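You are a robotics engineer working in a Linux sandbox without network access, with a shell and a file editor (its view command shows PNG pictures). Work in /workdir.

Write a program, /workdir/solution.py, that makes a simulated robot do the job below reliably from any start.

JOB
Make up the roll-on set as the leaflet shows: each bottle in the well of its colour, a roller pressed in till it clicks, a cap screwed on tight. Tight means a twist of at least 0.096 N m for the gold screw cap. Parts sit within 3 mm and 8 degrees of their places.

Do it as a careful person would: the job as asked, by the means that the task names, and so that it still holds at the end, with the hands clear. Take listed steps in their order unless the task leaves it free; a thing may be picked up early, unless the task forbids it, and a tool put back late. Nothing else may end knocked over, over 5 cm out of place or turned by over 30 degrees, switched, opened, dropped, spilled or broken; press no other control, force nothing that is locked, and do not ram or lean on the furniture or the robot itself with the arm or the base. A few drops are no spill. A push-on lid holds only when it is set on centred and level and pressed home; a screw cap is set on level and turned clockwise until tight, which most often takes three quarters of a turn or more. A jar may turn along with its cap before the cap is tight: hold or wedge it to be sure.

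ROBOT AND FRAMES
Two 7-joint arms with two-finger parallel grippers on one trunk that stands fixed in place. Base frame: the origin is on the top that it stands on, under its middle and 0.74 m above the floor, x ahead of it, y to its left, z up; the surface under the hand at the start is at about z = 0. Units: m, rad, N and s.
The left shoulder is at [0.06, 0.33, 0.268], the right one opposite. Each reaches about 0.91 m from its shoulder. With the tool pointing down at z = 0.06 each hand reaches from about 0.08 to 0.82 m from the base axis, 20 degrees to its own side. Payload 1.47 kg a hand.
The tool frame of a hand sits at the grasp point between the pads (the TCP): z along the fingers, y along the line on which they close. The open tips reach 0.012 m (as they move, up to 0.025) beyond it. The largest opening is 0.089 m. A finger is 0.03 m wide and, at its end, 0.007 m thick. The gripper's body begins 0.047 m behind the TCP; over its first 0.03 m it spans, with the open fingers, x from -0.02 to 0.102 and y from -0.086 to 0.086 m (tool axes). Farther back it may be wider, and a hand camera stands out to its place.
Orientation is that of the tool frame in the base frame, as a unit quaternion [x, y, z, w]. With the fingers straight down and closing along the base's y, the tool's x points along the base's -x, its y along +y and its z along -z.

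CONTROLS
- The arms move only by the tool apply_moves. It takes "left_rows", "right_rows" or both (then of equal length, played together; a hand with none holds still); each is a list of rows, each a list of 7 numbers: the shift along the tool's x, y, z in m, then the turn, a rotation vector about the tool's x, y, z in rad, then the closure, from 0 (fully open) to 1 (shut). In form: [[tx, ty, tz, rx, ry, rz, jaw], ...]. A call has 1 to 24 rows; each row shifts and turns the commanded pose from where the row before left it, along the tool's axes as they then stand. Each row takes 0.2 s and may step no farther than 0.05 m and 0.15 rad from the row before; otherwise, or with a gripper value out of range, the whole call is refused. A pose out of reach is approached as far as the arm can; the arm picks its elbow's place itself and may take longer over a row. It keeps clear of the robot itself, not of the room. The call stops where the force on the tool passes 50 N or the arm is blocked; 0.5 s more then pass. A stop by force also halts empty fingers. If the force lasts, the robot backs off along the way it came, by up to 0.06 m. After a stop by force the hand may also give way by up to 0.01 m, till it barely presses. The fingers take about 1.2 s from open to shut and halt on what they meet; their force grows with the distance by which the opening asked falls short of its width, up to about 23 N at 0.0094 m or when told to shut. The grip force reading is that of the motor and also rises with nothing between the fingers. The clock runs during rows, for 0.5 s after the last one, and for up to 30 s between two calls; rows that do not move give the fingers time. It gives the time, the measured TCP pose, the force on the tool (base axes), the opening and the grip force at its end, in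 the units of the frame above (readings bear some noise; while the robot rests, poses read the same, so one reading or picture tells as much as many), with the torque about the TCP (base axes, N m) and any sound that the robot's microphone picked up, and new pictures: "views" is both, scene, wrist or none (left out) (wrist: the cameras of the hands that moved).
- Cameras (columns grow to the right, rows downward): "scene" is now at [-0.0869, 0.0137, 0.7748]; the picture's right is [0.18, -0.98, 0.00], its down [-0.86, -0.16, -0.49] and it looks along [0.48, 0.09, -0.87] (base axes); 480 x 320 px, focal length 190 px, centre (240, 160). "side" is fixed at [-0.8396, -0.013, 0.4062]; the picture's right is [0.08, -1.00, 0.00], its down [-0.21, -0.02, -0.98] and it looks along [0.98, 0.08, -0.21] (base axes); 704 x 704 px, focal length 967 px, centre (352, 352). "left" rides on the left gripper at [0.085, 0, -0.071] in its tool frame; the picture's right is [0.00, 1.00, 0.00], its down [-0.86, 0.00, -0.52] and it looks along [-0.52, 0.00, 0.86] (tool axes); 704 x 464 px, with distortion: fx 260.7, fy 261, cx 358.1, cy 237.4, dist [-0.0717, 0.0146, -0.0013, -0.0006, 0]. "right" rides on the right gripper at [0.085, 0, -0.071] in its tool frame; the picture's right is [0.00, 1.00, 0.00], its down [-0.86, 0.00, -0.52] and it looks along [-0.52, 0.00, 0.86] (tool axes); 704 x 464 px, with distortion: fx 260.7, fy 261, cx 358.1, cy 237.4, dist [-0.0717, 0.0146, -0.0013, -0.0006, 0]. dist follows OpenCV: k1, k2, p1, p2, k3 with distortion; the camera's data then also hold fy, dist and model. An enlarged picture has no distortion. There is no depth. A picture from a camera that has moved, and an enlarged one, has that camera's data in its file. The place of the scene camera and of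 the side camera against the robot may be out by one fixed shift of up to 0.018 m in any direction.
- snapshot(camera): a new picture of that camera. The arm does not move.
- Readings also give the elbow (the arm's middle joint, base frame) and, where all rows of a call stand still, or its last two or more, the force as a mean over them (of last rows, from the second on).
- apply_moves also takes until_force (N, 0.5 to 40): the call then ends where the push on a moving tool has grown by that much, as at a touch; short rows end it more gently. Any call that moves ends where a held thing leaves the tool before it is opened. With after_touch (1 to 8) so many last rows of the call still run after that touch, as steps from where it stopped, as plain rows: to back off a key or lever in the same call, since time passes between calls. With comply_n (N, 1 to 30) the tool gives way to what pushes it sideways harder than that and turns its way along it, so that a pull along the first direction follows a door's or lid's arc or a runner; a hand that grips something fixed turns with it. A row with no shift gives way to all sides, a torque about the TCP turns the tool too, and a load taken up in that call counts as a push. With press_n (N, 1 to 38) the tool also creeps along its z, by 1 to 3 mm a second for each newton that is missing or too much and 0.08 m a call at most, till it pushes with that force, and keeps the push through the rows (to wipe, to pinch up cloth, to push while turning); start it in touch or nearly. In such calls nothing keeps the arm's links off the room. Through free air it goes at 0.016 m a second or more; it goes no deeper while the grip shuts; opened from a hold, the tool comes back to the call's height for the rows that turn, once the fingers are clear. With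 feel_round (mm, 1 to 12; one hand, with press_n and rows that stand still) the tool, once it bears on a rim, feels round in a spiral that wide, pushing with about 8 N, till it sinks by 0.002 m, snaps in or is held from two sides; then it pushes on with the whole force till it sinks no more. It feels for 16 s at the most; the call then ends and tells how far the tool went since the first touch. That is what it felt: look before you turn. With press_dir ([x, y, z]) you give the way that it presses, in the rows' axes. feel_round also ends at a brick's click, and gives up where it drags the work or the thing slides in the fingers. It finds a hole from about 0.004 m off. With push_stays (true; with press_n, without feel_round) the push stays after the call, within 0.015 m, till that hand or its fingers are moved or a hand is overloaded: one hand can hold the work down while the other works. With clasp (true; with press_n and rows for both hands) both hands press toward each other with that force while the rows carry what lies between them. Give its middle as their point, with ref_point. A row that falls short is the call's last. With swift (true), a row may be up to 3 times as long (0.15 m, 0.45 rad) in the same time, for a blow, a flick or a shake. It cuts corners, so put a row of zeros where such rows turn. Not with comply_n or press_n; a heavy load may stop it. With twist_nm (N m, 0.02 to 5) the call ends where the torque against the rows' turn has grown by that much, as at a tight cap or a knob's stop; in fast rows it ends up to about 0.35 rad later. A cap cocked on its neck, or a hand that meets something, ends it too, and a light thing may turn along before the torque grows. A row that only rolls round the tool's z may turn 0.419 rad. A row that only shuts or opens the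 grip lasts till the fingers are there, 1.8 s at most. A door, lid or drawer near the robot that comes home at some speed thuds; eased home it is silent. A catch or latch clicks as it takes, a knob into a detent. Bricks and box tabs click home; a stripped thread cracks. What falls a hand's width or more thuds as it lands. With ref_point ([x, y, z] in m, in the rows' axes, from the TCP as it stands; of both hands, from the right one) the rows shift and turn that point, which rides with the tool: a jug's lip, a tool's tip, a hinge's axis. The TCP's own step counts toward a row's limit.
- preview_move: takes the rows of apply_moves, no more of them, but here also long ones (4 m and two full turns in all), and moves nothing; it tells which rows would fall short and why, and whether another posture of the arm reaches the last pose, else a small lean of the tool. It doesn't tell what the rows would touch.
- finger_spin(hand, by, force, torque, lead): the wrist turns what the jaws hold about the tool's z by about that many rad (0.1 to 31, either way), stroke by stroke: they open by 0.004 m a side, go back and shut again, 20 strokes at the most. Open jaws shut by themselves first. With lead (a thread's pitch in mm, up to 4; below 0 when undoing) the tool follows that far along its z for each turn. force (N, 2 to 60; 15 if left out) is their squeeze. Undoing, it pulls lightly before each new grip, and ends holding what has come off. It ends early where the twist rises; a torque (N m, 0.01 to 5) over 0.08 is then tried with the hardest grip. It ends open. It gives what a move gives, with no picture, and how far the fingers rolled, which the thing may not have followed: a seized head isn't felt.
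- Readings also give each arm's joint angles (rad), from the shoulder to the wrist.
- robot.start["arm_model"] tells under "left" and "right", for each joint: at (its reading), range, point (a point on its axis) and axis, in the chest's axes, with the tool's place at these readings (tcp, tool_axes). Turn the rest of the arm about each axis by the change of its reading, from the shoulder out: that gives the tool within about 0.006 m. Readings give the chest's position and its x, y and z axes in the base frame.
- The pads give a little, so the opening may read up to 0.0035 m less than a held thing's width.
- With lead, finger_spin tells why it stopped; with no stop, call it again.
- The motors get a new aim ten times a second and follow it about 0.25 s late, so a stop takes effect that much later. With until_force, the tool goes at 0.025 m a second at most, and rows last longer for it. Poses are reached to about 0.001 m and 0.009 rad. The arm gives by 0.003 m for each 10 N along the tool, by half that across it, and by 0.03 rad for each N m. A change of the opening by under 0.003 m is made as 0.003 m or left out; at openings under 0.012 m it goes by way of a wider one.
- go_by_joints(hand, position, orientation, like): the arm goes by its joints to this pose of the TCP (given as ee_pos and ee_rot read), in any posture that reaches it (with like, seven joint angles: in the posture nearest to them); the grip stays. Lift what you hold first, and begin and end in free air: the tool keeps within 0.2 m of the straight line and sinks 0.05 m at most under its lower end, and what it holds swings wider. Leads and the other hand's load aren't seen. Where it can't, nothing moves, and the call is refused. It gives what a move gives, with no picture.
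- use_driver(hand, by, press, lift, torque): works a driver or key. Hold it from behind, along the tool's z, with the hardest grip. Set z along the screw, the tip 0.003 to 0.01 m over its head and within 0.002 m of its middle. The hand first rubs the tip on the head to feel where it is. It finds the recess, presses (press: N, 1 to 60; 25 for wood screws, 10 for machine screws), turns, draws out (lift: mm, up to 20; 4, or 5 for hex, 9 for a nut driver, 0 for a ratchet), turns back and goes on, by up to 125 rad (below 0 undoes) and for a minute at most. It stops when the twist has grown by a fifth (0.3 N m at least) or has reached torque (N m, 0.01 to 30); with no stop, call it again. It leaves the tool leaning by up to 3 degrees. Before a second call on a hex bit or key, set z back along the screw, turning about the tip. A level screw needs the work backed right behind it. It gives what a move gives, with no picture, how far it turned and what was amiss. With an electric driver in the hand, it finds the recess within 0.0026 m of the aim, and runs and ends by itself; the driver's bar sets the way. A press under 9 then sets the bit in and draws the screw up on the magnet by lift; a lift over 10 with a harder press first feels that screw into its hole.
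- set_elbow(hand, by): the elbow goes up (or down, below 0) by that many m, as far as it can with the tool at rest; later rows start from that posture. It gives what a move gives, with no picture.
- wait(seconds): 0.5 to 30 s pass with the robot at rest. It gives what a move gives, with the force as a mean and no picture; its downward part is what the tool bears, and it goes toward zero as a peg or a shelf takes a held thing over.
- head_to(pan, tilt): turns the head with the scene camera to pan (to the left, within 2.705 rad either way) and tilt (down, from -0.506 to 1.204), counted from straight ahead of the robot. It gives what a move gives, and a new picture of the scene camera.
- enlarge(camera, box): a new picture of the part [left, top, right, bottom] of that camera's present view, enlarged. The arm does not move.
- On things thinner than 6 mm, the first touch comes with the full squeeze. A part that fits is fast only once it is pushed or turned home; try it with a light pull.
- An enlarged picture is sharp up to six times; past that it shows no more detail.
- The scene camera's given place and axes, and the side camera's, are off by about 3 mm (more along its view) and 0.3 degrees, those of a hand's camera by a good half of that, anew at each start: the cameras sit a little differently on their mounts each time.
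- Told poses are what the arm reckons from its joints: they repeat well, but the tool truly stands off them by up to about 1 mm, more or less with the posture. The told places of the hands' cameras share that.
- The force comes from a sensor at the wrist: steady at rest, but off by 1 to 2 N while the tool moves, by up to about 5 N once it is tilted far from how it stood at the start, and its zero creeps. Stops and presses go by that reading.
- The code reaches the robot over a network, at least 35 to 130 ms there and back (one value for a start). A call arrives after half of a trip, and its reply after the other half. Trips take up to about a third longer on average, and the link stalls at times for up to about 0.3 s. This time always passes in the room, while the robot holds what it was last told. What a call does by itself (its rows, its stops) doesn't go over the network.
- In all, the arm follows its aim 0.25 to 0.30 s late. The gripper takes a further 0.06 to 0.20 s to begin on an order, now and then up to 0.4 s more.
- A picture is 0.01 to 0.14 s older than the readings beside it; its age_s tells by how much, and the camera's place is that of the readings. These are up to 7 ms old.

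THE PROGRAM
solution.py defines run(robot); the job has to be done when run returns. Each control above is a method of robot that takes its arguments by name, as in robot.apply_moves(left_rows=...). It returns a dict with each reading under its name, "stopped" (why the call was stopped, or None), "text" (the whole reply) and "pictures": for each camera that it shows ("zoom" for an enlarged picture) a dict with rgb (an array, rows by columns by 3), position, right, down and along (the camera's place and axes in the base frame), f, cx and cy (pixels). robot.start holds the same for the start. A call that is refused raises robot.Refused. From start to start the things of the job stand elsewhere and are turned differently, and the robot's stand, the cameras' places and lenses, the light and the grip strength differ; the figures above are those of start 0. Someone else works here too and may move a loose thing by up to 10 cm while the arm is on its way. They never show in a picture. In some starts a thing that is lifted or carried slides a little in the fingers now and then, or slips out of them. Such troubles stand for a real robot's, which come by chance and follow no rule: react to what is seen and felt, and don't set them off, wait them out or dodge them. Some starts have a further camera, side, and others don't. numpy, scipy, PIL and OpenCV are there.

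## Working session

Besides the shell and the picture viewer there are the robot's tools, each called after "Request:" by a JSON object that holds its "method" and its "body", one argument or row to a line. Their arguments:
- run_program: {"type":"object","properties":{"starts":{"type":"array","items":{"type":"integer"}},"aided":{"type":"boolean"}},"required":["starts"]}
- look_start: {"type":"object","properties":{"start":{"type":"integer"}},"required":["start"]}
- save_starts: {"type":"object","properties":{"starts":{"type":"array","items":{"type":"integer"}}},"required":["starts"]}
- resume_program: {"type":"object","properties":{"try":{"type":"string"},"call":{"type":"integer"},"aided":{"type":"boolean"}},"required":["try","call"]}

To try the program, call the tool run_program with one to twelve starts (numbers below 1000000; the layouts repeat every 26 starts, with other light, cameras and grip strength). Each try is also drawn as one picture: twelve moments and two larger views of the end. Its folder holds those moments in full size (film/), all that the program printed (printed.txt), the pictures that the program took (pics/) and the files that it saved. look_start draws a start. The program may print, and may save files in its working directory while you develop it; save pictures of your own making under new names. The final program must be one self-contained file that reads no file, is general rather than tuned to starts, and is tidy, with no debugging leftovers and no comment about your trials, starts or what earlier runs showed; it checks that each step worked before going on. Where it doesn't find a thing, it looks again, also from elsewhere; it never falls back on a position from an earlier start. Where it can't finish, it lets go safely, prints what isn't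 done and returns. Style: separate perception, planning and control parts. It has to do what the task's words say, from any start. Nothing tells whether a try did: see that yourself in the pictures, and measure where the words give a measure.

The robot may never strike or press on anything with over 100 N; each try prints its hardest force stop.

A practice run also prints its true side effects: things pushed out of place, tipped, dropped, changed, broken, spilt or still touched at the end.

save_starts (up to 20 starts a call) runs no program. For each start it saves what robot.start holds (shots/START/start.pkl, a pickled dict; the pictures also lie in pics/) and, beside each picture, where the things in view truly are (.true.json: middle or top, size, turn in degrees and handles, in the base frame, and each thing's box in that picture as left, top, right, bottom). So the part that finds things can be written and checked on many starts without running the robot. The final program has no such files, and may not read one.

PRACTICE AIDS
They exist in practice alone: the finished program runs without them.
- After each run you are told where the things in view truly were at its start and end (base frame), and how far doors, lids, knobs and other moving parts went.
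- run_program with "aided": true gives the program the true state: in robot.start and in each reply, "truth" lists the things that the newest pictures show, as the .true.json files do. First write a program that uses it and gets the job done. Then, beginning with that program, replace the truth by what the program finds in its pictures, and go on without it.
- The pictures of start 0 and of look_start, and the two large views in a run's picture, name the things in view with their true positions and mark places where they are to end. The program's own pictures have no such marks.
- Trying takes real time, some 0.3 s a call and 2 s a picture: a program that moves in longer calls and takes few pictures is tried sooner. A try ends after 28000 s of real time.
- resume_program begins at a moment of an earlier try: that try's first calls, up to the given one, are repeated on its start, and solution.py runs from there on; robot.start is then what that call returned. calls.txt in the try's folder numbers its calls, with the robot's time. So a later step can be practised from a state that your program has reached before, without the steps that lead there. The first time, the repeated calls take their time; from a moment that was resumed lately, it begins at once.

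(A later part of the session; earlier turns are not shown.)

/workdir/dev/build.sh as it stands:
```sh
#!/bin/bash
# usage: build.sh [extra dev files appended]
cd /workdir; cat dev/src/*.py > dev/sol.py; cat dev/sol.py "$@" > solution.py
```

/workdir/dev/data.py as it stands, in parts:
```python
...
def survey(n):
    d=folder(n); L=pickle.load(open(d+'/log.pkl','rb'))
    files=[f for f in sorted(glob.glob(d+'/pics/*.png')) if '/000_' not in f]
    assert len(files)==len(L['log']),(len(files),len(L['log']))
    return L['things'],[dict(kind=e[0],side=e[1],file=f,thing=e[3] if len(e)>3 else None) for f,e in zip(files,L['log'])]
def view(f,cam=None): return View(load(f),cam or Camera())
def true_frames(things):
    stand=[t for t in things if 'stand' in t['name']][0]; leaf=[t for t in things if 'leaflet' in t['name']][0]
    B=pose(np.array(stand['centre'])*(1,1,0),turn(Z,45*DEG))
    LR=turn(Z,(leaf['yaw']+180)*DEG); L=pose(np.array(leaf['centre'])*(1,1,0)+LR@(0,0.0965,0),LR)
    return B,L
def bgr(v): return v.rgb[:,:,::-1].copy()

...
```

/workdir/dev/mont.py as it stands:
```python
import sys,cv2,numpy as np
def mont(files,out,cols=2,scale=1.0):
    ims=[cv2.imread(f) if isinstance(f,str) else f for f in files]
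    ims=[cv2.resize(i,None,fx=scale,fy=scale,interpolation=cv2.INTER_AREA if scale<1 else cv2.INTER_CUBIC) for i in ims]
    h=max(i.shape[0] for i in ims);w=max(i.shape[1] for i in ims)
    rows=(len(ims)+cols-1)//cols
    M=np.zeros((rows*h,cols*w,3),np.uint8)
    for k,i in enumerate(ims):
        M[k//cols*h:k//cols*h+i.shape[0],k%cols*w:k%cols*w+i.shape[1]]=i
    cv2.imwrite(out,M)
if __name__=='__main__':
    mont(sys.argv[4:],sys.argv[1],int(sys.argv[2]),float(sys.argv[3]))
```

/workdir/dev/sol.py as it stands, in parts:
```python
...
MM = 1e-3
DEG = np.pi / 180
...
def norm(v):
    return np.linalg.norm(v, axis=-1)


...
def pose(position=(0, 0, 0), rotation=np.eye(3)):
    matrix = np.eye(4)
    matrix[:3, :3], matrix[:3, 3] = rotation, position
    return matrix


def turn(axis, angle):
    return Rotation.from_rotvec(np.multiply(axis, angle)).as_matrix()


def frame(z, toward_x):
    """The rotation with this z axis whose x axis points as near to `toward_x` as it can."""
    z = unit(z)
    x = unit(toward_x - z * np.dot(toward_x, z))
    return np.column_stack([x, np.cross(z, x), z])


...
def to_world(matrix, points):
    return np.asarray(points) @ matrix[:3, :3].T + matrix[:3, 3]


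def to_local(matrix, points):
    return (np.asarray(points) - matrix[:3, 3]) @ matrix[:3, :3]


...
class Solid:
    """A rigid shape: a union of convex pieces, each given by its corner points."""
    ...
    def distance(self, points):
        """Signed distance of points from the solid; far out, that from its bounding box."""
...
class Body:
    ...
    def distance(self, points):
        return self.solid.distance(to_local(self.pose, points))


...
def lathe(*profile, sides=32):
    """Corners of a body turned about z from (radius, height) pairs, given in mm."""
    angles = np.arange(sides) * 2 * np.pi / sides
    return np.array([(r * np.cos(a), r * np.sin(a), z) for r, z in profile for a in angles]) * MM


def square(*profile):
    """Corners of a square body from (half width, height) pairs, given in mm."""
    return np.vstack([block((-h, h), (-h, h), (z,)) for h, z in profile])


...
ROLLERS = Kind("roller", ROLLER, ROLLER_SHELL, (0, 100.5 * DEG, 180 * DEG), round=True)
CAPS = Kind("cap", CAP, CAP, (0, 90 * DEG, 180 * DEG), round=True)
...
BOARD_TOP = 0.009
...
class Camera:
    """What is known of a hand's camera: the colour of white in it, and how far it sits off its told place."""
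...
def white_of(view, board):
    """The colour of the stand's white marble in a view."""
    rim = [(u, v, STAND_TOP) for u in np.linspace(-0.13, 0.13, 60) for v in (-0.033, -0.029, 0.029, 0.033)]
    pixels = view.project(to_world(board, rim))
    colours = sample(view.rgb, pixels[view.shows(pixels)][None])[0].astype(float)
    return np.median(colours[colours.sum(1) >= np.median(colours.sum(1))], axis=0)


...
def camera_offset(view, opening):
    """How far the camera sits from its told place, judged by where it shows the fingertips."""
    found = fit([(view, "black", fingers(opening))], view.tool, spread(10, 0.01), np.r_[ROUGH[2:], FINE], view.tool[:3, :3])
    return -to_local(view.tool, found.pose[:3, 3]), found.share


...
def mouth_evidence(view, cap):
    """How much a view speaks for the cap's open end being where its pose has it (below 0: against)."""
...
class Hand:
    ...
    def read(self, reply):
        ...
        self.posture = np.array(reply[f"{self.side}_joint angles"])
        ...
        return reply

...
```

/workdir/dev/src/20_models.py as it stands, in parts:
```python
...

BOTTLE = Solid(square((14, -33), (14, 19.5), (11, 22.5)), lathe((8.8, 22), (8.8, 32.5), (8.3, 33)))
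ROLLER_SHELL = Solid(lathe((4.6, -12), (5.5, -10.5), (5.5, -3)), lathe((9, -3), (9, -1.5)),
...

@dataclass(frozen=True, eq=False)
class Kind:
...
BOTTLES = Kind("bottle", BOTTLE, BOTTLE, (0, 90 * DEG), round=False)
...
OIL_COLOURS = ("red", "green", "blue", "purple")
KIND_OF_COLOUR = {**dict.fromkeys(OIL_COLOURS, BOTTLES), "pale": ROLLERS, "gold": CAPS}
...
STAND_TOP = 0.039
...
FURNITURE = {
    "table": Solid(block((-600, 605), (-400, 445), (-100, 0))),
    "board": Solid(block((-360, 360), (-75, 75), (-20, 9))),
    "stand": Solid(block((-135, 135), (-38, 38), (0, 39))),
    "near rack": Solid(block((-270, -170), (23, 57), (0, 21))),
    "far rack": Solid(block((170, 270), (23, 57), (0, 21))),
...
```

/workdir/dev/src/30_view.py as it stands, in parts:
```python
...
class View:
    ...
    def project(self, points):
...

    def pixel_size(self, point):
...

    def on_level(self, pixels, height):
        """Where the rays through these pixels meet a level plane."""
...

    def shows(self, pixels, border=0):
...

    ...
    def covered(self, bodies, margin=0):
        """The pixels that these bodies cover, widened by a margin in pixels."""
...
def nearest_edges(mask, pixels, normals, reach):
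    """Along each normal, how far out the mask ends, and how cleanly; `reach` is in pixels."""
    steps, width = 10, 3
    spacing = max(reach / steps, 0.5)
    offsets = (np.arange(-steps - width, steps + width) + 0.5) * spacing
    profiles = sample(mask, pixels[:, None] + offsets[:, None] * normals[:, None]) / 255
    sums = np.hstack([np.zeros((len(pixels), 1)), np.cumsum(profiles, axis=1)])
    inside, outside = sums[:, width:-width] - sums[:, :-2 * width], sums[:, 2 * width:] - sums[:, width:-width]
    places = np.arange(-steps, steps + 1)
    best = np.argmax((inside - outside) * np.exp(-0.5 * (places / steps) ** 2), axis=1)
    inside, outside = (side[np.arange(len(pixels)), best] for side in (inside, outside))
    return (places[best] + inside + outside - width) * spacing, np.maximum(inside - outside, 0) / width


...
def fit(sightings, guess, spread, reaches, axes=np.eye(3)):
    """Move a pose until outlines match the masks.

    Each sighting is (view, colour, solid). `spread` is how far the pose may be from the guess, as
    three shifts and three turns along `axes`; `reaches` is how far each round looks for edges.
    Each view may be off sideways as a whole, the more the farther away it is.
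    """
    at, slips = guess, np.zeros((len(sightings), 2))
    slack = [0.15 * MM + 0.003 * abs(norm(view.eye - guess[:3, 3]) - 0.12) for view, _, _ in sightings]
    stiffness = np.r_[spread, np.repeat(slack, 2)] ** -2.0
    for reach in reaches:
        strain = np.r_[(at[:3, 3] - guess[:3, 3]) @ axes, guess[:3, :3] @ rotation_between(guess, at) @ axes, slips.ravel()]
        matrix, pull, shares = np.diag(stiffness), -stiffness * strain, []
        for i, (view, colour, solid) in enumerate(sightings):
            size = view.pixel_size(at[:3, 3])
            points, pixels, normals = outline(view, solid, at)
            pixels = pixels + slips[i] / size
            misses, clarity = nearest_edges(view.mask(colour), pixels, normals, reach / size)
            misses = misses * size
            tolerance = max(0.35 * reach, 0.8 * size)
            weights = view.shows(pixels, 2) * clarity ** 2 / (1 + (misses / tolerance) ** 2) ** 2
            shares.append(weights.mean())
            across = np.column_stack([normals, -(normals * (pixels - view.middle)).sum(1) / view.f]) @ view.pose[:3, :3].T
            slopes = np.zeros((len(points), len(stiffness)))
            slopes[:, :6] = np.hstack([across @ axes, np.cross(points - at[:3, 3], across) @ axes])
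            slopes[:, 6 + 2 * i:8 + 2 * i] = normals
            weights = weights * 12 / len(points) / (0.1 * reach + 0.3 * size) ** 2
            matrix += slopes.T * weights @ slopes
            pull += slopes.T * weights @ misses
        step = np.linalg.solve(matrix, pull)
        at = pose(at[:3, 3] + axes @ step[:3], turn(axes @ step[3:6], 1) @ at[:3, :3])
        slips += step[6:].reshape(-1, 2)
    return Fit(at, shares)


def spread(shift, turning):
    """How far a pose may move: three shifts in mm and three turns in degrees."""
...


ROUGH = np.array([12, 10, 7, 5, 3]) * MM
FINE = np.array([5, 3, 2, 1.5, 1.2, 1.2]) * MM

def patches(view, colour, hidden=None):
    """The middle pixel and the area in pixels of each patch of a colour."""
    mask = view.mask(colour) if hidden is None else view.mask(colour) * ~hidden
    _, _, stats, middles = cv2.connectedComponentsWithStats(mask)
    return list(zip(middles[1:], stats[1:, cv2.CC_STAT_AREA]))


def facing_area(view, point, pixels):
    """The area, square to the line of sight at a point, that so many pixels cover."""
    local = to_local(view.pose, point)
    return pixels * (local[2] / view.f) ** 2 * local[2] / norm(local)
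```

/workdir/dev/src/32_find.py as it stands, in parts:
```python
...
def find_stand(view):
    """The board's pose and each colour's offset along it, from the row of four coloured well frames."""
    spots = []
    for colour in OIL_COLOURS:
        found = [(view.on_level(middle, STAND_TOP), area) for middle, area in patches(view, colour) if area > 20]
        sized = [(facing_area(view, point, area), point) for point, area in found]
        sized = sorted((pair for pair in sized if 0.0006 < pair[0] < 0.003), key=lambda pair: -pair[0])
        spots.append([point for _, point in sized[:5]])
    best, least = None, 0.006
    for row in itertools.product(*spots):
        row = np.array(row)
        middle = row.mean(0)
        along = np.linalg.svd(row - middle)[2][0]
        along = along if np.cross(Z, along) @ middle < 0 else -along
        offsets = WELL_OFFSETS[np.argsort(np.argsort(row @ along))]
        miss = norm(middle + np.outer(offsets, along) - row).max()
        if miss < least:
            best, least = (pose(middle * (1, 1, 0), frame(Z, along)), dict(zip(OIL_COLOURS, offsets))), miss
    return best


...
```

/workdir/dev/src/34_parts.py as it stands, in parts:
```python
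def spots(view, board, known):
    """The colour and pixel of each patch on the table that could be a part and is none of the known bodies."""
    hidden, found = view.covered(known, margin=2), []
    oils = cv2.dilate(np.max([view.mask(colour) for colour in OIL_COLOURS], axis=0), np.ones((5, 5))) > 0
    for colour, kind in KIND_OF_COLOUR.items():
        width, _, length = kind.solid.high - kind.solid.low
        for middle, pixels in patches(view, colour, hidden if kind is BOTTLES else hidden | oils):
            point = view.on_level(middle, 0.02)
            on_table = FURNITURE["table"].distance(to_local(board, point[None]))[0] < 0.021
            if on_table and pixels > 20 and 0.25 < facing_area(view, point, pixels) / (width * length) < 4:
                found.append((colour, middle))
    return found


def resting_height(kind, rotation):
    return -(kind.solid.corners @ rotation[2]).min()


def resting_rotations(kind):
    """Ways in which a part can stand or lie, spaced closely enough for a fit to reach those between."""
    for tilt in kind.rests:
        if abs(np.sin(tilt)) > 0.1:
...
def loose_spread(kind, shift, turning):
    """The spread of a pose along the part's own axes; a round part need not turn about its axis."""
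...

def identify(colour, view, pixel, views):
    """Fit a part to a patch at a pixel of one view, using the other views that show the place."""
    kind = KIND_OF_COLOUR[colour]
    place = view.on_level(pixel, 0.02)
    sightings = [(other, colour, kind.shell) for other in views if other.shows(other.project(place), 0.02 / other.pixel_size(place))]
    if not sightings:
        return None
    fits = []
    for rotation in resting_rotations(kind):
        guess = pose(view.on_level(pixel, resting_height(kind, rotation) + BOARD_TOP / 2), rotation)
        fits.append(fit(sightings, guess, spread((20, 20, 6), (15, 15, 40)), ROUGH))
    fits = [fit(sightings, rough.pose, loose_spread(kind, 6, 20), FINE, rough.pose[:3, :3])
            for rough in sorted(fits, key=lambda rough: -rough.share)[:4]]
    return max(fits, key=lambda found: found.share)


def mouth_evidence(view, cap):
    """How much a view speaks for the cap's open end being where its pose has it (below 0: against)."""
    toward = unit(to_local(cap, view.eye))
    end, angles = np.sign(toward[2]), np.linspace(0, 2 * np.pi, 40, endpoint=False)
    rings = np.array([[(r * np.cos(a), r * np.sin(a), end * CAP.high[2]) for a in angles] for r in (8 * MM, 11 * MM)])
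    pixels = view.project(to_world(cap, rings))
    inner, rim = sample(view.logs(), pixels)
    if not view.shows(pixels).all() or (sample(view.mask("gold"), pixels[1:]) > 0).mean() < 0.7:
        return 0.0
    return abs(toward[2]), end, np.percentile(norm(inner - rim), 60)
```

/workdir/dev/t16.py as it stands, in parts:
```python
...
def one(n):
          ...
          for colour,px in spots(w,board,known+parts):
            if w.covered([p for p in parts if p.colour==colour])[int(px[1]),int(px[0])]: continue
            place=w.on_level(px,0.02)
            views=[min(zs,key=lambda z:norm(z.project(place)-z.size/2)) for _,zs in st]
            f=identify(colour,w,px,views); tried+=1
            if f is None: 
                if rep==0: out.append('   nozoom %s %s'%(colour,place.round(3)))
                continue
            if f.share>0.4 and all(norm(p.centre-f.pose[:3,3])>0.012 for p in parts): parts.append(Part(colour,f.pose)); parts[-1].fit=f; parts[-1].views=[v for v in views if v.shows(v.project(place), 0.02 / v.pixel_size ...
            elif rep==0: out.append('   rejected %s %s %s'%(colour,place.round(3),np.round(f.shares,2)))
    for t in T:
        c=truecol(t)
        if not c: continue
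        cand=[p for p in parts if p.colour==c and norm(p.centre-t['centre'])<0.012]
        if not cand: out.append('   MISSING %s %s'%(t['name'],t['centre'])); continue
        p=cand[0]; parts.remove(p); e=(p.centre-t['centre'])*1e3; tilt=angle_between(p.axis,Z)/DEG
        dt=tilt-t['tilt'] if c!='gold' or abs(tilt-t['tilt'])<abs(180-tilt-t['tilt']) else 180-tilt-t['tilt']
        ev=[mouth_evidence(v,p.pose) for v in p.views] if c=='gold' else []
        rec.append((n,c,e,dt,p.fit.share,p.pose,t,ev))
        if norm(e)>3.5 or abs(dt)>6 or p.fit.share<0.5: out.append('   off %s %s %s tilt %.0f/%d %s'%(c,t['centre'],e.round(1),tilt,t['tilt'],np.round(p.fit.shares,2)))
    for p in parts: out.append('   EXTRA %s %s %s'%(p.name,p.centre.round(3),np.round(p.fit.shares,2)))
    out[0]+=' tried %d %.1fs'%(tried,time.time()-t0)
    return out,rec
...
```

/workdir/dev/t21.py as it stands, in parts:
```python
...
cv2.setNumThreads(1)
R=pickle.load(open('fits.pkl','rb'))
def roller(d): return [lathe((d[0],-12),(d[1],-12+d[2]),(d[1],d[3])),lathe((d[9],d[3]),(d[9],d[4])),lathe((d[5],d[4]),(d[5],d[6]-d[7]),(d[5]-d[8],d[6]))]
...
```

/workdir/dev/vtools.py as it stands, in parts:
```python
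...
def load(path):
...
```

```bash
cd /workdir/dev; export OMP_NUM_THREADS=1 OPENBLAS_NUM_THREADS=1; python - <<'E'
s=open('src/20_models.py').read()
a=s.index("BOTTLE = Solid"); b=s.index("@dataclass(frozen=True")
s=s[:a]+'''BOTTLE = Solid(square((14.1, -33), (14.1, 18.2), (11.8, 21.3)), lathe((9.2, 21), (9.2, 32.5), (8.7, 33)))
ROLLER_SHELL = Solid(lathe((4.6, -12), (5.65, -10.3), (5.65, -3)), lathe((9, -3), (9, -1.4)),
                     lathe((7.1, -1.4), (7.1, 7), (6, 8.1)))
ROLLER = Solid(*ROLLER_SHELL.pieces, lathe(*[(5 * np.cos(a), 7 + 5 * np.sin(a)) for a in np.linspace(0.2, 1.5, 5)]))
CAP = Solid(lathe((12.5, -16), (13, -15.5), (13, 15.2), (12.2, 16)))


'''+s[b:]
open('src/20_models.py','w').write(s)
s=open('src/30_view.py').read()
s=s.replace("spacing = max(reach / steps, 0.5)","spacing = max(reach / steps, 0.8)")
s=s.replace('''            shares.append(weights.mean())
''','''            shares.append(np.mean(view.shows(pixels) * (clarity > 0.5) * np.exp(-0.5 * (misses / (1.5 * tolerance)) ** 2)))
''')
a=s.index("def patches("); b=s.index("def facing_area")
s=s[:a]+'''def patches(view, colour, hidden=None):
    """The pixels of each patch of a colour."""
    mask = view.mask(colour) if hidden is None else view.mask(colour) * ~hidden
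    _, labels, stats, _ = cv2.connectedComponentsWithStats(mask)
    return [np.argwhere(labels == label)[:, ::-1] for label in np.flatnonzero(stats[1:, cv2.CC_STAT_AREA] > 20) + 1]


'''+s[b:]
open('src/30_view.py','w').write(s)
s=open('src/32_find.py').read()
s=s.replace("[(view.on_level(middle, STAND_TOP), area) for middle, area in patches(view, colour) if area > 20]","[(view.on_level(patch.mean(0), STAND_TOP), len(patch)) for patch in patches(view, colour)]")
open('src/32_find.py','w').write(s)
s=open('src/34_parts.py').read()
a=s.index("def spots("); b=s.index("def resting_height")
s=s[:a]+'''def spots(view, board, known):
    """The colour and pixel of each patch on the table that could be a part and is none of the known bodies."""
    hidden, found = view.covered(known, margin=2), []
    oils = cv2.dilate(np.max([view.mask(colour) for colour in OIL_COLOURS], axis=0), np.ones((5, 5))) > 0
    for colour, kind in KIND_OF_COLOUR.items():
        width, _, length = kind.solid.high - kind.solid.low
        for patch in patches(view, colour, hidden if kind is BOTTLES else hidden | oils):
            middle = patch.mean(0)
            point = view.on_level(middle, 0.02)
            size = facing_area(view, point, len(patch)) / (width * length)
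            if FURNITURE["table"].distance(to_local(board, point[None]))[0] > 0.021 or not 0.25 < size < 4:
                continue
            if kind is BOTTLES or size < 1.6:
                found.append((colour, middle))
            else:
                along = (patch - middle) @ np.linalg.eigh(np.cov(patch.T))[1][:, 1]
                found += [(colour, patch[side * along > 0].mean(0)) for side in (-1, 1)]
    return found


'''+s[b:]
open('src/34_parts.py','w').write(s)
E
./build.sh; sed -i 's/f.share>0.4/f.share>0.5/; s/p.fit.share<0.5/p.fit.share<0.6/' t16.py; python t16.py > t16.out; grep -c MISSING t16.out; tail -3 t16.out; grep -E "==|MISSING|EXTRA|off" t16.out | head -120
```

```text
13
bottle 91 [-0.5265  0.2345  1.444 ] [2.0712 1.5726 1.7824] tilt 6.2 share [0.5762 0.7462 0.9115]
roller 102 [ 0.1001 -0.0084  2.5019] [0.9118 0.9556 2.1087] tilt 24.3 share [0.5005 0.7708 0.857 ]
cap 104 [ 0.2115 -0.1315  0.2106] [0.9851 0.9563 1.4052] tilt 3.9 share [0.686  0.8616 0.9465]
== 0 leaf [ 0.2 -4.4] tried 29 6.9s
   off purple [0.515, 0.125, 0.014] [-9.9  2.  -1.8] tilt 89/90 [0.64 0.51]
   off red [0.392, 0.03, 0.014] [-0.7  0.1  4.7] tilt 91/90 [0.89 0.83]
   off pale [0.317, -0.034, 0.009] [-0.8  1.2  3.4] tilt 100/101 [0.82 0.91]
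   off pale [0.168, -0.159, 0.008] [0.3 2.6 3.8] tilt 100/100 [0.91 0.85]
== 1 leaf [-0.9 -1.1] tried 26 6.3s
   off pale [0.448, 0.26, 0.017] [-0.4 -1.6  5. ] tilt 104/100 [0.9  0.78]
   off pale [0.558, 0.397, 0.017] [-1.7 -1.9  5.5] tilt 100/100 [0.91 0.91]
   off pale [0.29, -0.015, 0.017] [-0.5  0.3  6.9] tilt 103/102 [0.89 0.72]
   off pale [0.11, -0.215, 0.009] [2.4 1.2 3. ] tilt 102/101 [0.86 0.8 ]
== 2 leaf [-0.  -0.5] tried 25 5.8s
   off pale [0.162, -0.142, 0.018] [0.4 1.9 3.9] tilt 102/101 [0.84 0.9 ]
   off gold [0.291, 0.292, 0.013] [-1.1  1.4 -4.2] tilt 90/90 [0.98 0.98]
== 3 leaf [ 0.5 -0.9] tried 33 6.7s
   off purple [0.392, 0.009, 0.014] [-2.  -0.2  4.4] tilt 91/90 [0.96 0.9 ]
   off pale [0.512, 0.32, 0.017] [0.2 0.5 3.6] tilt 101/100 [0.85 0.79]
   off pale [0.219, -0.001, 0.017] [-1.2  0.2  4.5] tilt 100/100 [0.93 0.86]
== 4 leaf [-0.1 -1. ] tried 25 6.3s
   MISSING blue roll-on bottle [0.646, 0.266, 0.014]
   EXTRA blue bottle [0.633 0.269 0.014] [0.66 0.6 ]
== 5 leaf [0.4 0.2] tried 23 5.8s
   MISSING purple roll-on bottle [0.482, 0.036, 0.014]
   off green [0.112, 0.014, 0.014] [-0.2 -0.5  3.6] tilt 92/90 [0.94 0.8 ]
   off red [0.337, -0.128, 0.014] [-0.8  1.1  4.5] tilt 90/90 [0.85 0.66]
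   off pale [0.475, 0.205, 0.018] [ 0.6 -0.7  5.8] tilt 97/101 [0.87 0.92]
   off pale [0.512, 0.377, 0.008] [ 0.7 -2.3  5. ] tilt 99/100 [0.96 0.91]
   off pale [0.33, -0.068, 0.009] [-0.9  0.9  2.5] tilt 96/68 [0.45 0.87]
   off pale [0.109, -0.107, 0.018] [0.8 0.7 4.6] tilt 103/101 [0.87 0.78]
   EXTRA purple bottle [0.479 0.049 0.022] [0.7  0.48]
== 6 leaf [-0.6 -0.5] tried 25 6.1s
   MISSING purple roll-on bottle [0.557, 0.177, 0.014]
   off pale [0.445, 0.297, 0.024] [ 0.2 -0.2  3.5] tilt 5/0 [0.9  0.76]
   off pale [0.611, 0.345, 0.018] [-1.2 -0.7  3.3] tilt 98/101 [0.9  0.88]
   off pale [0.213, 0.021, 0.018] [-0.5 -0.   5.2] tilt 97/101 [0.89 0.87]
   off pale [0.083, -0.184, 0.009] [0.2 1.6 3.7] tilt 101/101 [0.96 0.86]
   EXTRA purple bottle [0.545 0.18  0.016] [0.61 0.64]
== 7 leaf [ 0.  -1.7] tried 21 5.4s
   MISSING green roll-on bottle [0.079, 0.067, 0.014]
   off pale [0.353, 0.009, 0.008] [-0.2 -0.2  4.3] tilt 101/100 [0.86 0.92]
   off pale [0.161, -0.059, 0.018] [1.3 1.3 5.5] tilt 101/101 [0.94 0.93]
   EXTRA green bottle [0.091 0.059 0.018] [0.64 0.56]
== 8 leaf [ 1.2 -2. ] tried 35 6.2s
   off blue [0.591, 0.136, 0.014] [-3.9  4.9  7.3] tilt 93/90 [0.93 0.39]
   off green [0.181, 0.076, 0.014] [-0.3 -0.7  3.7] tilt 91/90 [0.84 0.92]
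   off pale [0.274, -0.128, 0.008] [ 0.1 -0.7  3.8] tilt 104/100 [0.89 0.9 ]
   off gold [0.164, 0.014, 0.018] [-0.3  0.  -1.2] tilt 84/70 [0.85 0.63]
== 9 leaf [-0.9 -1.9] tried 28 5.4s
   MISSING purple roll-on bottle [0.575, 0.176, 0.014]
   off blue [0.633, 0.255, 0.014] [-1.9 -1.9  2.3] tilt 90/90 [0.88 0.97]
   off pale [0.459, 0.25, 0.017] [-1.  -1.6  3.2] tilt 103/100 [0.86 0.83]
   off pale [0.225, 0.016, 0.017] [-1.1 -1.9  3.9] tilt 114/100 [0.53 0.53]
   off pale [0.201, 0.094, 0.018] [ 1.1 -0.9  4.1] tilt 104/101 [0.79 0.81]
   EXTRA purple bottle [0.564 0.181 0.015] [0.55 0.59]
== 10 leaf [ 0.2 -0.5] tried 29 6.5s
   off gold [0.692, 0.386, 0.013] [-2.6  0.4  3. ] tilt 90/90 [0.92 0.95]
   off gold [0.104, -0.065, 0.022] [-1.4 -0.2 -3.3] tilt 89/90 [0.95 0.91]
== 11 leaf [-0.3 -0.2] tried 23 5.4s
   off purple [0.523, 0.161, 0.033] [-8.7  7.9 -2.4] tilt 120/60 [0.64 0.7 ]
   off pale [0.445, 0.297, 0.024] [-0.3 -0.1  0.7] tilt 169/0 [0.9 0.6]
   off pale [0.139, -0.104, 0.017] [-0.3  1.2  4.1] tilt 104/100 [0.9  0.83]
== 12 leaf [ 0.8 -1.3] tried 29 5.7s
   off green [0.172, 0.07, 0.014] [ 2.4 -0.1  5.3] tilt 92/90 [0.84 0.95]
   off pale [0.481, 0.206, 0.018] [ 0.5 -0.1  1.2] tilt 94/101 [0.8  0.72]
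   off pale [0.217, -0.034, 0.018] [2.7 0.1 4.8] tilt 95/101 [0.77 0.75]
   off pale [0.272, 0.124, 0.008] [ 2.1 -0.2  3.3] tilt 100/100 [0.91 0.89 0.84 0.78]
   off gold [0.159, -0.246, 0.013] [3.3 0.3 1.5] tilt 89/90 [0.94 0.92]
   off gold [0.134, -0.02, 0.018] [2.3 0.2 0.4] tilt 84/114 [0.85 0.52]
== 13 leaf [ 1.7 -2.9] tried 29 5.4s
   off pale [0.546, 0.203, 0.008] [ 1.1 -1.   3.3] tilt 101/100 [0.96 0.95]
   off gold [0.425, 0.341, 0.018] [ 0.6 -0.2 -2.3] tilt 79/115 [0.88 0.58]
== 14 leaf [ 0.4 -1.2] tried 22 4.4s
   MISSING red roll-on bottle [0.391, 0.019, 0.024]
   off pale [0.109, -0.086, 0.017] [ 1.4 -0.   4.2] tilt 103/100 [0.9  0.81]
   EXTRA red bottle [0.382 0.027 0.02 ] [0.54 0.61]
== 15 leaf [ 1.6 -1. ] tried 25 6.1s
   MISSING purple roll-on bottle [0.414, -0.02, 0.03]
   MISSING red roll-on bottle [0.292, -0.137, 0.033]
   off pale [0.196, 0.044, 0.008] [-0.   1.   4.1] tilt 100/100 [0.92 0.81]
   EXTRA red bottle [ 0.282 -0.127  0.041] [0.64 0.52]
   EXTRA purple bottle [ 0.407 -0.011  0.025] [0.58 0.6  0.55 0.6 ]
== 16 leaf [ 2.8 -1.3] tried 16 5.2s
   MISSING red roll-on bottle [0.344, -0.024, 0.014]
   off pale [0.235, -0.047, 0.017] [0.  1.5 7.2] tilt 106/100 [0.9  0.82]
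   off pale [0.205, -0.074, 0.017] [0.7 2.  8.1] tilt 99/100 [0.93 0.88]
   off gold [0.151, 0.076, 0.017] [1.1 1.  2.4] tilt 87/73 [0.86 0.62]
   off gold [0.057, 0.018, 0.013] [2.1 0.1 3.6] tilt 89/90 [0.6  0.87]
   EXTRA red bottle [ 0.339 -0.012  0.018] [0.64 0.52]
== 17 leaf [-0.  -0.1] tried 29 5.3s
   off blue [0.671, 0.389, 0.014] [-1.6  2.2 -2. ] tilt 87/90 [0.77 0.41]
   MISSING green roll-on bottle [0.108, -0.197, 0.014]
   off pale [0.519, 0.402, 0.018] [-2.4  1.8 -1.9] tilt 99/101 [0.83 0.83]
   off pale [0.317, -0.024, 0.008] [-0.   1.   3.4] tilt 105/100 [0.88 0.75]
   EXTRA green bottle [ 0.116 -0.183  0.017] [0.66 0.63]
== 18 leaf [-2.3 -1. ] tried 41 8.3s
   off purple [0.549, 0.149, 0.014] [1.  1.2 3.5] tilt 91/90 [0.85 0.73]
   MISSING green roll-on bottle [0.184, -0.2, 0.014]
   off gold [0.401, 0.322, 0.017] [ 1.2  1.6 -0.7] tilt 85/70 [0.89 0.7 ]
   EXTRA green bottle [ 0.172 -0.196  0.014] [0.67 0.65]
== 19 leaf [ 0.2 -0.4] tried 32 4.5s
   off blue [0.439, 0.334, 0.014] [ 0.9 -2.   5.1] tilt 92/90 [0.96 0.78]
   off pale [0.547, 0.171, 0.018] [-0.5  0.4  4.6] tilt 103/101 [0.93 0.93]
   off pale [0.366, 0.183, 0.018] [ 1.9 -0.4  4.3] tilt 102/101 [0.91 0.78]
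   off pale [0.216, -0.051, 0.018] [0.3 0.8 4.9] tilt 97/101 [0.89 0.84]
   off pale [0.135, -0.063, 0.018] [1.  0.4 5.6] tilt 100/101 [0.89 0.85]
== 20 leaf [-2.2 -0. ] tried 30 4.2s
   off pale [0.452, 0.029, 0.008] [-0.7  0.1  4.3] tilt 100/100 [0.97 0.97]
   off pale [0.141, -0.078, 0.024] [ 0.3  0.3 -0.5] tilt 163/0 [0.79 0.52]
   EXTRA red bottle [ 0.275 -0.153  0.045] [0.75 0.37]
== 21 leaf [-0.3 -0.8] tried 30 5.4s
   MISSING purple roll-on bottle [0.53, 0.168, 0.014]
   off green [0.098, 0.076, 0.014] [ 0.4 -0.5  3.6] tilt 92/90 [0.96 0.82]
   off pale [0.4, 0.009, 0.009] [-0.4  0.3  3.1] tilt 87/71 [0.37 0.73]
   off pale [0.318, -0.013, 0.009] [0.1 0.8 3.7] tilt 100/101 [0.96 0.89]
   off pale [0.164, -0.135, 0.017] [0.7 1.1 5.5] tilt 100/100 [0.92 0.9 ]
   EXTRA purple bottle [0.519 0.172 0.011] [0.62 0.39]
== 22 leaf [-0.  -0.8] tried 24 4.3s
   off purple [0.434, 0.069, 0.014] [-0.3  0.5  3.6] tilt 90/90 [0.97 0.83 0.93 0.92]
   off red [0.281, -0.076, 0.014] [-10.5  -0.7   3. ] tilt 89/90 [0.6 0.6]
   off pale [0.47, 0.131, 0.008] [-0.4 -0.6  3.6] tilt 99/100 [0.92 0.78 0.88 0.75]
   off pale [0.543, 0.359, 0.018] [-1.3 -1.5  5.8] tilt 102/101 [0.91 0.94]
```

```bash
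cd /workdir/dev; export OMP_NUM_THREADS=1 OPENBLAS_NUM_THREADS=1; python - <<'E'
s=open('src/30_view.py').read()
s=s.replace('''    Each view may be off sideways as a whole, the more the farther away it is.
    """
    at, slips = guess, np.zeros((len(sightings), 2))
    slack = [0.15 * MM + 0.003 * abs(norm(view.eye - guess[:3, 3]) - 0.12) for view, _, _ in sightings]
    stiffness = np.r_[spread, np.repeat(slack, 2)] ** -2.0
''','''    Each view may be off sideways as a whole, the more the farther away it is, and its mask may be a
    little too wide or too narrow.
    """
    at, slips, slack = guess, np.zeros((len(sightings), 3)), []
    for view, _, _ in sightings:
        sideways = 0.15 * MM + 0.003 * abs(norm(view.eye - guess[:3, 3]) - 0.12)
        slack += [sideways, sideways, view.pixel_size(guess[:3, 3])]
    stiffness = np.r_[spread, slack] ** -2.0
''')
s=s.replace("pixels = pixels + slips[i] / size","pixels = pixels + (slips[i, :2] + slips[i, 2] * normals) / size")
s=s.replace("slopes[:, 6 + 2 * i:8 + 2 * i] = normals","slopes[:, 6 + 3 * i:9 + 3 * i] = np.column_stack([normals, np.ones(len(normals))])")
s=s.replace("slips += step[6:].reshape(-1, 2)","slips += step[6:].reshape(-1, 3)")
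open('src/30_view.py','w').write(s)
s=open('src/34_parts.py').read()
a=s.index("def identify("); b=s.index("def mouth_evidence")
s=s[:a]+'''def look_alikes(kind, at):
    """Poses whose outline may pass for that of the given one."""
    level = frame(at[:3, 2], X + 0.1 * Z if abs(at[2, 2]) > 0.9 else Z)[:, 1]
    yield from (pose(at[:3, 3], turn(level, angle * DEG) @ at[:3, :3]) for angle in (-25, 25))
    if kind is BOTTLES:
        yield at @ pose(rotation=turn(Z, 45 * DEG))
        yield at @ pose((0, 0, -0.011), turn(X, np.pi))
    if kind is ROLLERS:
        yield at @ pose((0, 0, -0.004), turn(X, np.pi))


def improved(kind, sightings, found):
    """The best fit among a given one and those that start from its look-alikes."""
    for _ in range(3):
        others = [fit(sightings, at, loose_spread(kind, 8, 20), np.r_[ROUGH[2:4], FINE], at[:3, :3])
                  for at in look_alikes(kind, found.pose)]
        best = max(others, key=lambda other: other.share)
        if best.share < found.share + 0.015:
            break
        found = best
    return found


def identify(colour, view, pixel, views):
    """Fit a part to a patch at a pixel of one view, using the other views that show the place."""
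    kind = KIND_OF_COLOUR[colour]
    place = view.on_level(pixel, 0.02)
    sightings = [(other, colour, kind.shell) for other in views if other.shows(other.project(place), 0.02 / other.pixel_size(place))]
    if not sightings:
        return None
    fits = []
    for rotation in resting_rotations(kind):
        guess = pose(view.on_level(pixel, resting_height(kind, rotation) + BOARD_TOP / 2), rotation)
        fits.append(fit(sightings, guess, spread((20, 20, 6), (15, 15, 40)), ROUGH))
    fits = [fit(sightings, rough.pose, loose_spread(kind, 6, 20), FINE, rough.pose[:3, :3])
            for rough in sorted(fits, key=lambda rough: -rough.share)[:4]]
    best = max(fits, key=lambda found: found.share)
    return improved(kind, sightings, best) if best.share > 0.35 else best


'''+s[b:]
open('src/34_parts.py','w').write(s)
E
./build.sh; sed -i 's/f.share>0.5/f.share>0.62/; s/p.fit.share<0.6/p.fit.share<0.72/; s/norm(e)>3.5/norm(e)>4.5/' t16.py; python t16.py > t16.out; grep -c MISSING t16.out; tail -3 t16.out; grep -E "==|MISSING|EXTRA|off|rejected.*0\.[56]" t16.out | cut -c1-100| head -120
```

```text
0
bottle 104 [ 0.0736 -0.1644  0.8689] [0.8542 0.8509 1.5354] tilt 0.6 share [0.7551 0.8541 0.9211]
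roller 102 [ 0.1578 -0.0127  0.9095] [0.8952 0.8927 2.0015] tilt 1.5 share [0.6213 0.8397 0.9054]
cap 104 [ 0.3597 -0.0741 -0.3373] [1.0396 1.0162 1.747 ] tilt 1.1 share [0.7365 0.9112 0.9553]
== 0 leaf [ 0.8 -3.1] tried 29 7.8s
   rejected pale [0.397 0.019 0.02 ] [0.55 0.41]
== 1 leaf [ 3.4 -1. ] tried 28 6.6s
== 2 leaf [ 0.3 -0.6] tried 25 6.6s
   off gold [0.291, 0.292, 0.013] [-1.1  1.5 -4.2] tilt 90/90 [0.99 0.98]
== 3 leaf [-0.1 -1.1] tried 33 5.7s
== 4 leaf [-0.9 -1.4] tried 25 6.7s
   rejected pale [0.655 0.263 0.02 ] [0.43 0.51]
== 5 leaf [-0.4 -0.3] tried 23 7.2s
   rejected pale [0.105 0.01  0.02 ] [0.28 0.5 ]
   off pale [0.512, 0.377, 0.008] [ 1.  -2.1  4.1] tilt 99/100 [0.96 0.91]
== 6 leaf [-0.1 -0.9] tried 25 7.6s
   rejected pale [0.418 0.026 0.02 ] [0.52 0.52 0.34 0.3 ]
   rejected pale [0.626 0.21  0.02 ] [0.52 0.37]
== 7 leaf [-0.2 -2.2] tried 21 7.0s
   off green [0.079, 0.067, 0.014] [ 1.7 -1.   5. ] tilt 94/90 [0.85 0.82]
== 8 leaf [ 1.1 -2.4] tried 28 7.1s
   rejected pale [ 0.418 -0.044  0.02 ] [0.49 0.18 0.52 0.11]
== 9 leaf [-1.7 -2.2] tried 30 7.4s
   rejected pale [0.221 0.014 0.02 ] [0.56 0.54]
   rejected pale [0.641 0.249 0.02 ] [0.52 0.4 ]
   rejected pale [ 0.088 -0.217  0.02 ] [0.52 0.41]
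== 10 leaf [-0.8 -0.9] tried 21 6.5s
   off gold [0.115, -0.168, 0.018] [-1.7 -0.6 -4.2] tilt 70/111 [0.94 0.96]
   off gold [0.104, -0.065, 0.022] [-1.7 -0.6 -4.9] tilt 90/90 [0.96 0.92]
== 11 leaf [-0.4 -0.3] tried 23 6.5s
== 12 leaf [ 0.3 -2. ] tried 31 5.6s
== 13 leaf [ 1.5 -3.1] tried 29 6.0s
   rejected pale [0.651 0.246 0.02 ] [0.44 0.51]
== 14 leaf [-0.3 -1.5] tried 22 5.0s
== 15 leaf [ 2. -1.] tried 23 6.0s
== 16 leaf [ 3.1 -1.4] tried 16 6.7s
   off pale [0.235, -0.047, 0.017] [0.1 1.4 5.6] tilt 99/100 [0.97 0.91]
   off pale [0.205, -0.074, 0.017] [0.6 1.5 5.2] tilt 101/100 [0.98 0.91]
== 17 leaf [ 0.2 -0.4] tried 21 6.2s
   rejected pale [0.677 0.394 0.02 ] [0.49 0.37]
   off pale [0.519, 0.402, 0.018] [-2.1  2.4 -4. ] tilt 101/101 [0.92 0.87]
== 18 leaf [-2.5 -0.9] tried 27 7.2s
   rejected pale [0.555 0.144 0.02 ] [0.5 0.3]
== 19 leaf [-0.4 -1. ] tried 32 6.3s
== 20 leaf [-1.  -0.8] tried 29 5.0s
   off pale [0.141, -0.078, 0.024] [-0.2  0.7 -0.1] tilt 11/0 [0.98 0.74]
== 21 leaf [-0.8 -1.3] tried 30 5.0s
   rejected pale [0.09  0.072 0.02 ] [0.39 0.53]
   rejected pale [0.556 0.302 0.02 ] [0.29 0.  ]
   rejected pale [0.536 0.167 0.02 ] [0.49 0.39]
   off pale [0.4, 0.009, 0.009] [-0.2  0.4  2.2] tilt 70/71 [0.49 0.75]
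   off gold [0.4, 0.431, 0.013] [ 0.6  2.5 -3.8] tilt 88/90 [0.94 0.91]
== 22 leaf [-0.5 -1. ] tried 24 5.2s
== 23 leaf [-1.7 -1.3] tried 31 4.7s
   rejected pale [ 0.191 -0.201  0.02 ] [0.44 0.53]
== 24 leaf [-1.2  0.1] tried 35 5.0s
   rejected pale [0.397 0.016 0.02 ] [0.54 0.2  0.37 0.38]
   rejected pale [ 0.046 -0.231  0.02 ] [0.52 0.36]
== 25 leaf [ 0.6 -0.9] tried 26 6.3s
   rejected pale [ 0.209 -0.014  0.02 ] [0.57 0.49]
```

```bash
cd /workdir/dev; export OMP_NUM_THREADS=1 OPENBLAS_NUM_THREADS=1; cat > t22.py <<'E'
from data import *
R=pickle.load(open('fits.pkl','rb'))
rows=[]
for n in range(26):
    T,S=survey(n); B,L=true_frames(T)
    wide=[e for e in S if e['kind']=='wide']
    cams={e['side']:Camera(white_of(view(e['file']),B)) for e in wide[:2]}
    for e in S:
        if e['kind']=='fingers': cams[e['side']].offset=camera_offset(view(e['file'],cams[e['side']]),e['thing'])[0]
    for r in R:
        if r[0]!=n or r[1]!='gold': continue
        for e in S:
            if e['kind']=='zoom' and e['thing']['centre']==r[6]['centre']:
                v=view(e['file'],cams[e['side']]); at=fit([(v,'gold',CAP)],r[5],loose_spread(CAPS,1,1),FINE[2:],r[5][:3,:3]).pose
                ev=mouth_evidence(v,at)
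                if ev==0.0: continue
                c=to_world(at,(0,0,ev[1]*0.016)); p=v.project(c); s=40/(0.016/v.pixel_size(c))
                im=cv2.warpAffine(bgr(v),np.array([[s,0,40-s*p[0]],[0,s,40-s*p[1]]]),(80,80),flags=cv2.INTER_AREA)
                rows.append((ev[0],ev[2],im,n))
ims=[]
for lo,hi in ((0,0.15),(0.15,0.3),(0.3,0.5),(0.5,1.1)):
    rr=sorted([r for r in rows if lo<=r[0]<hi],key=lambda r:r[1])
    for r in rr:
        cv2.putText(r[2],'%.2f'%r[1],(1,10),0,0.4,(255,255,255)); ims.append(r[2])
    ims+=[np.zeros((80,80,3),np.uint8)]*(-len(ims)%18)
mont(ims,'m1.png',18)
E
python t22.py
```

```text
(no output)
```

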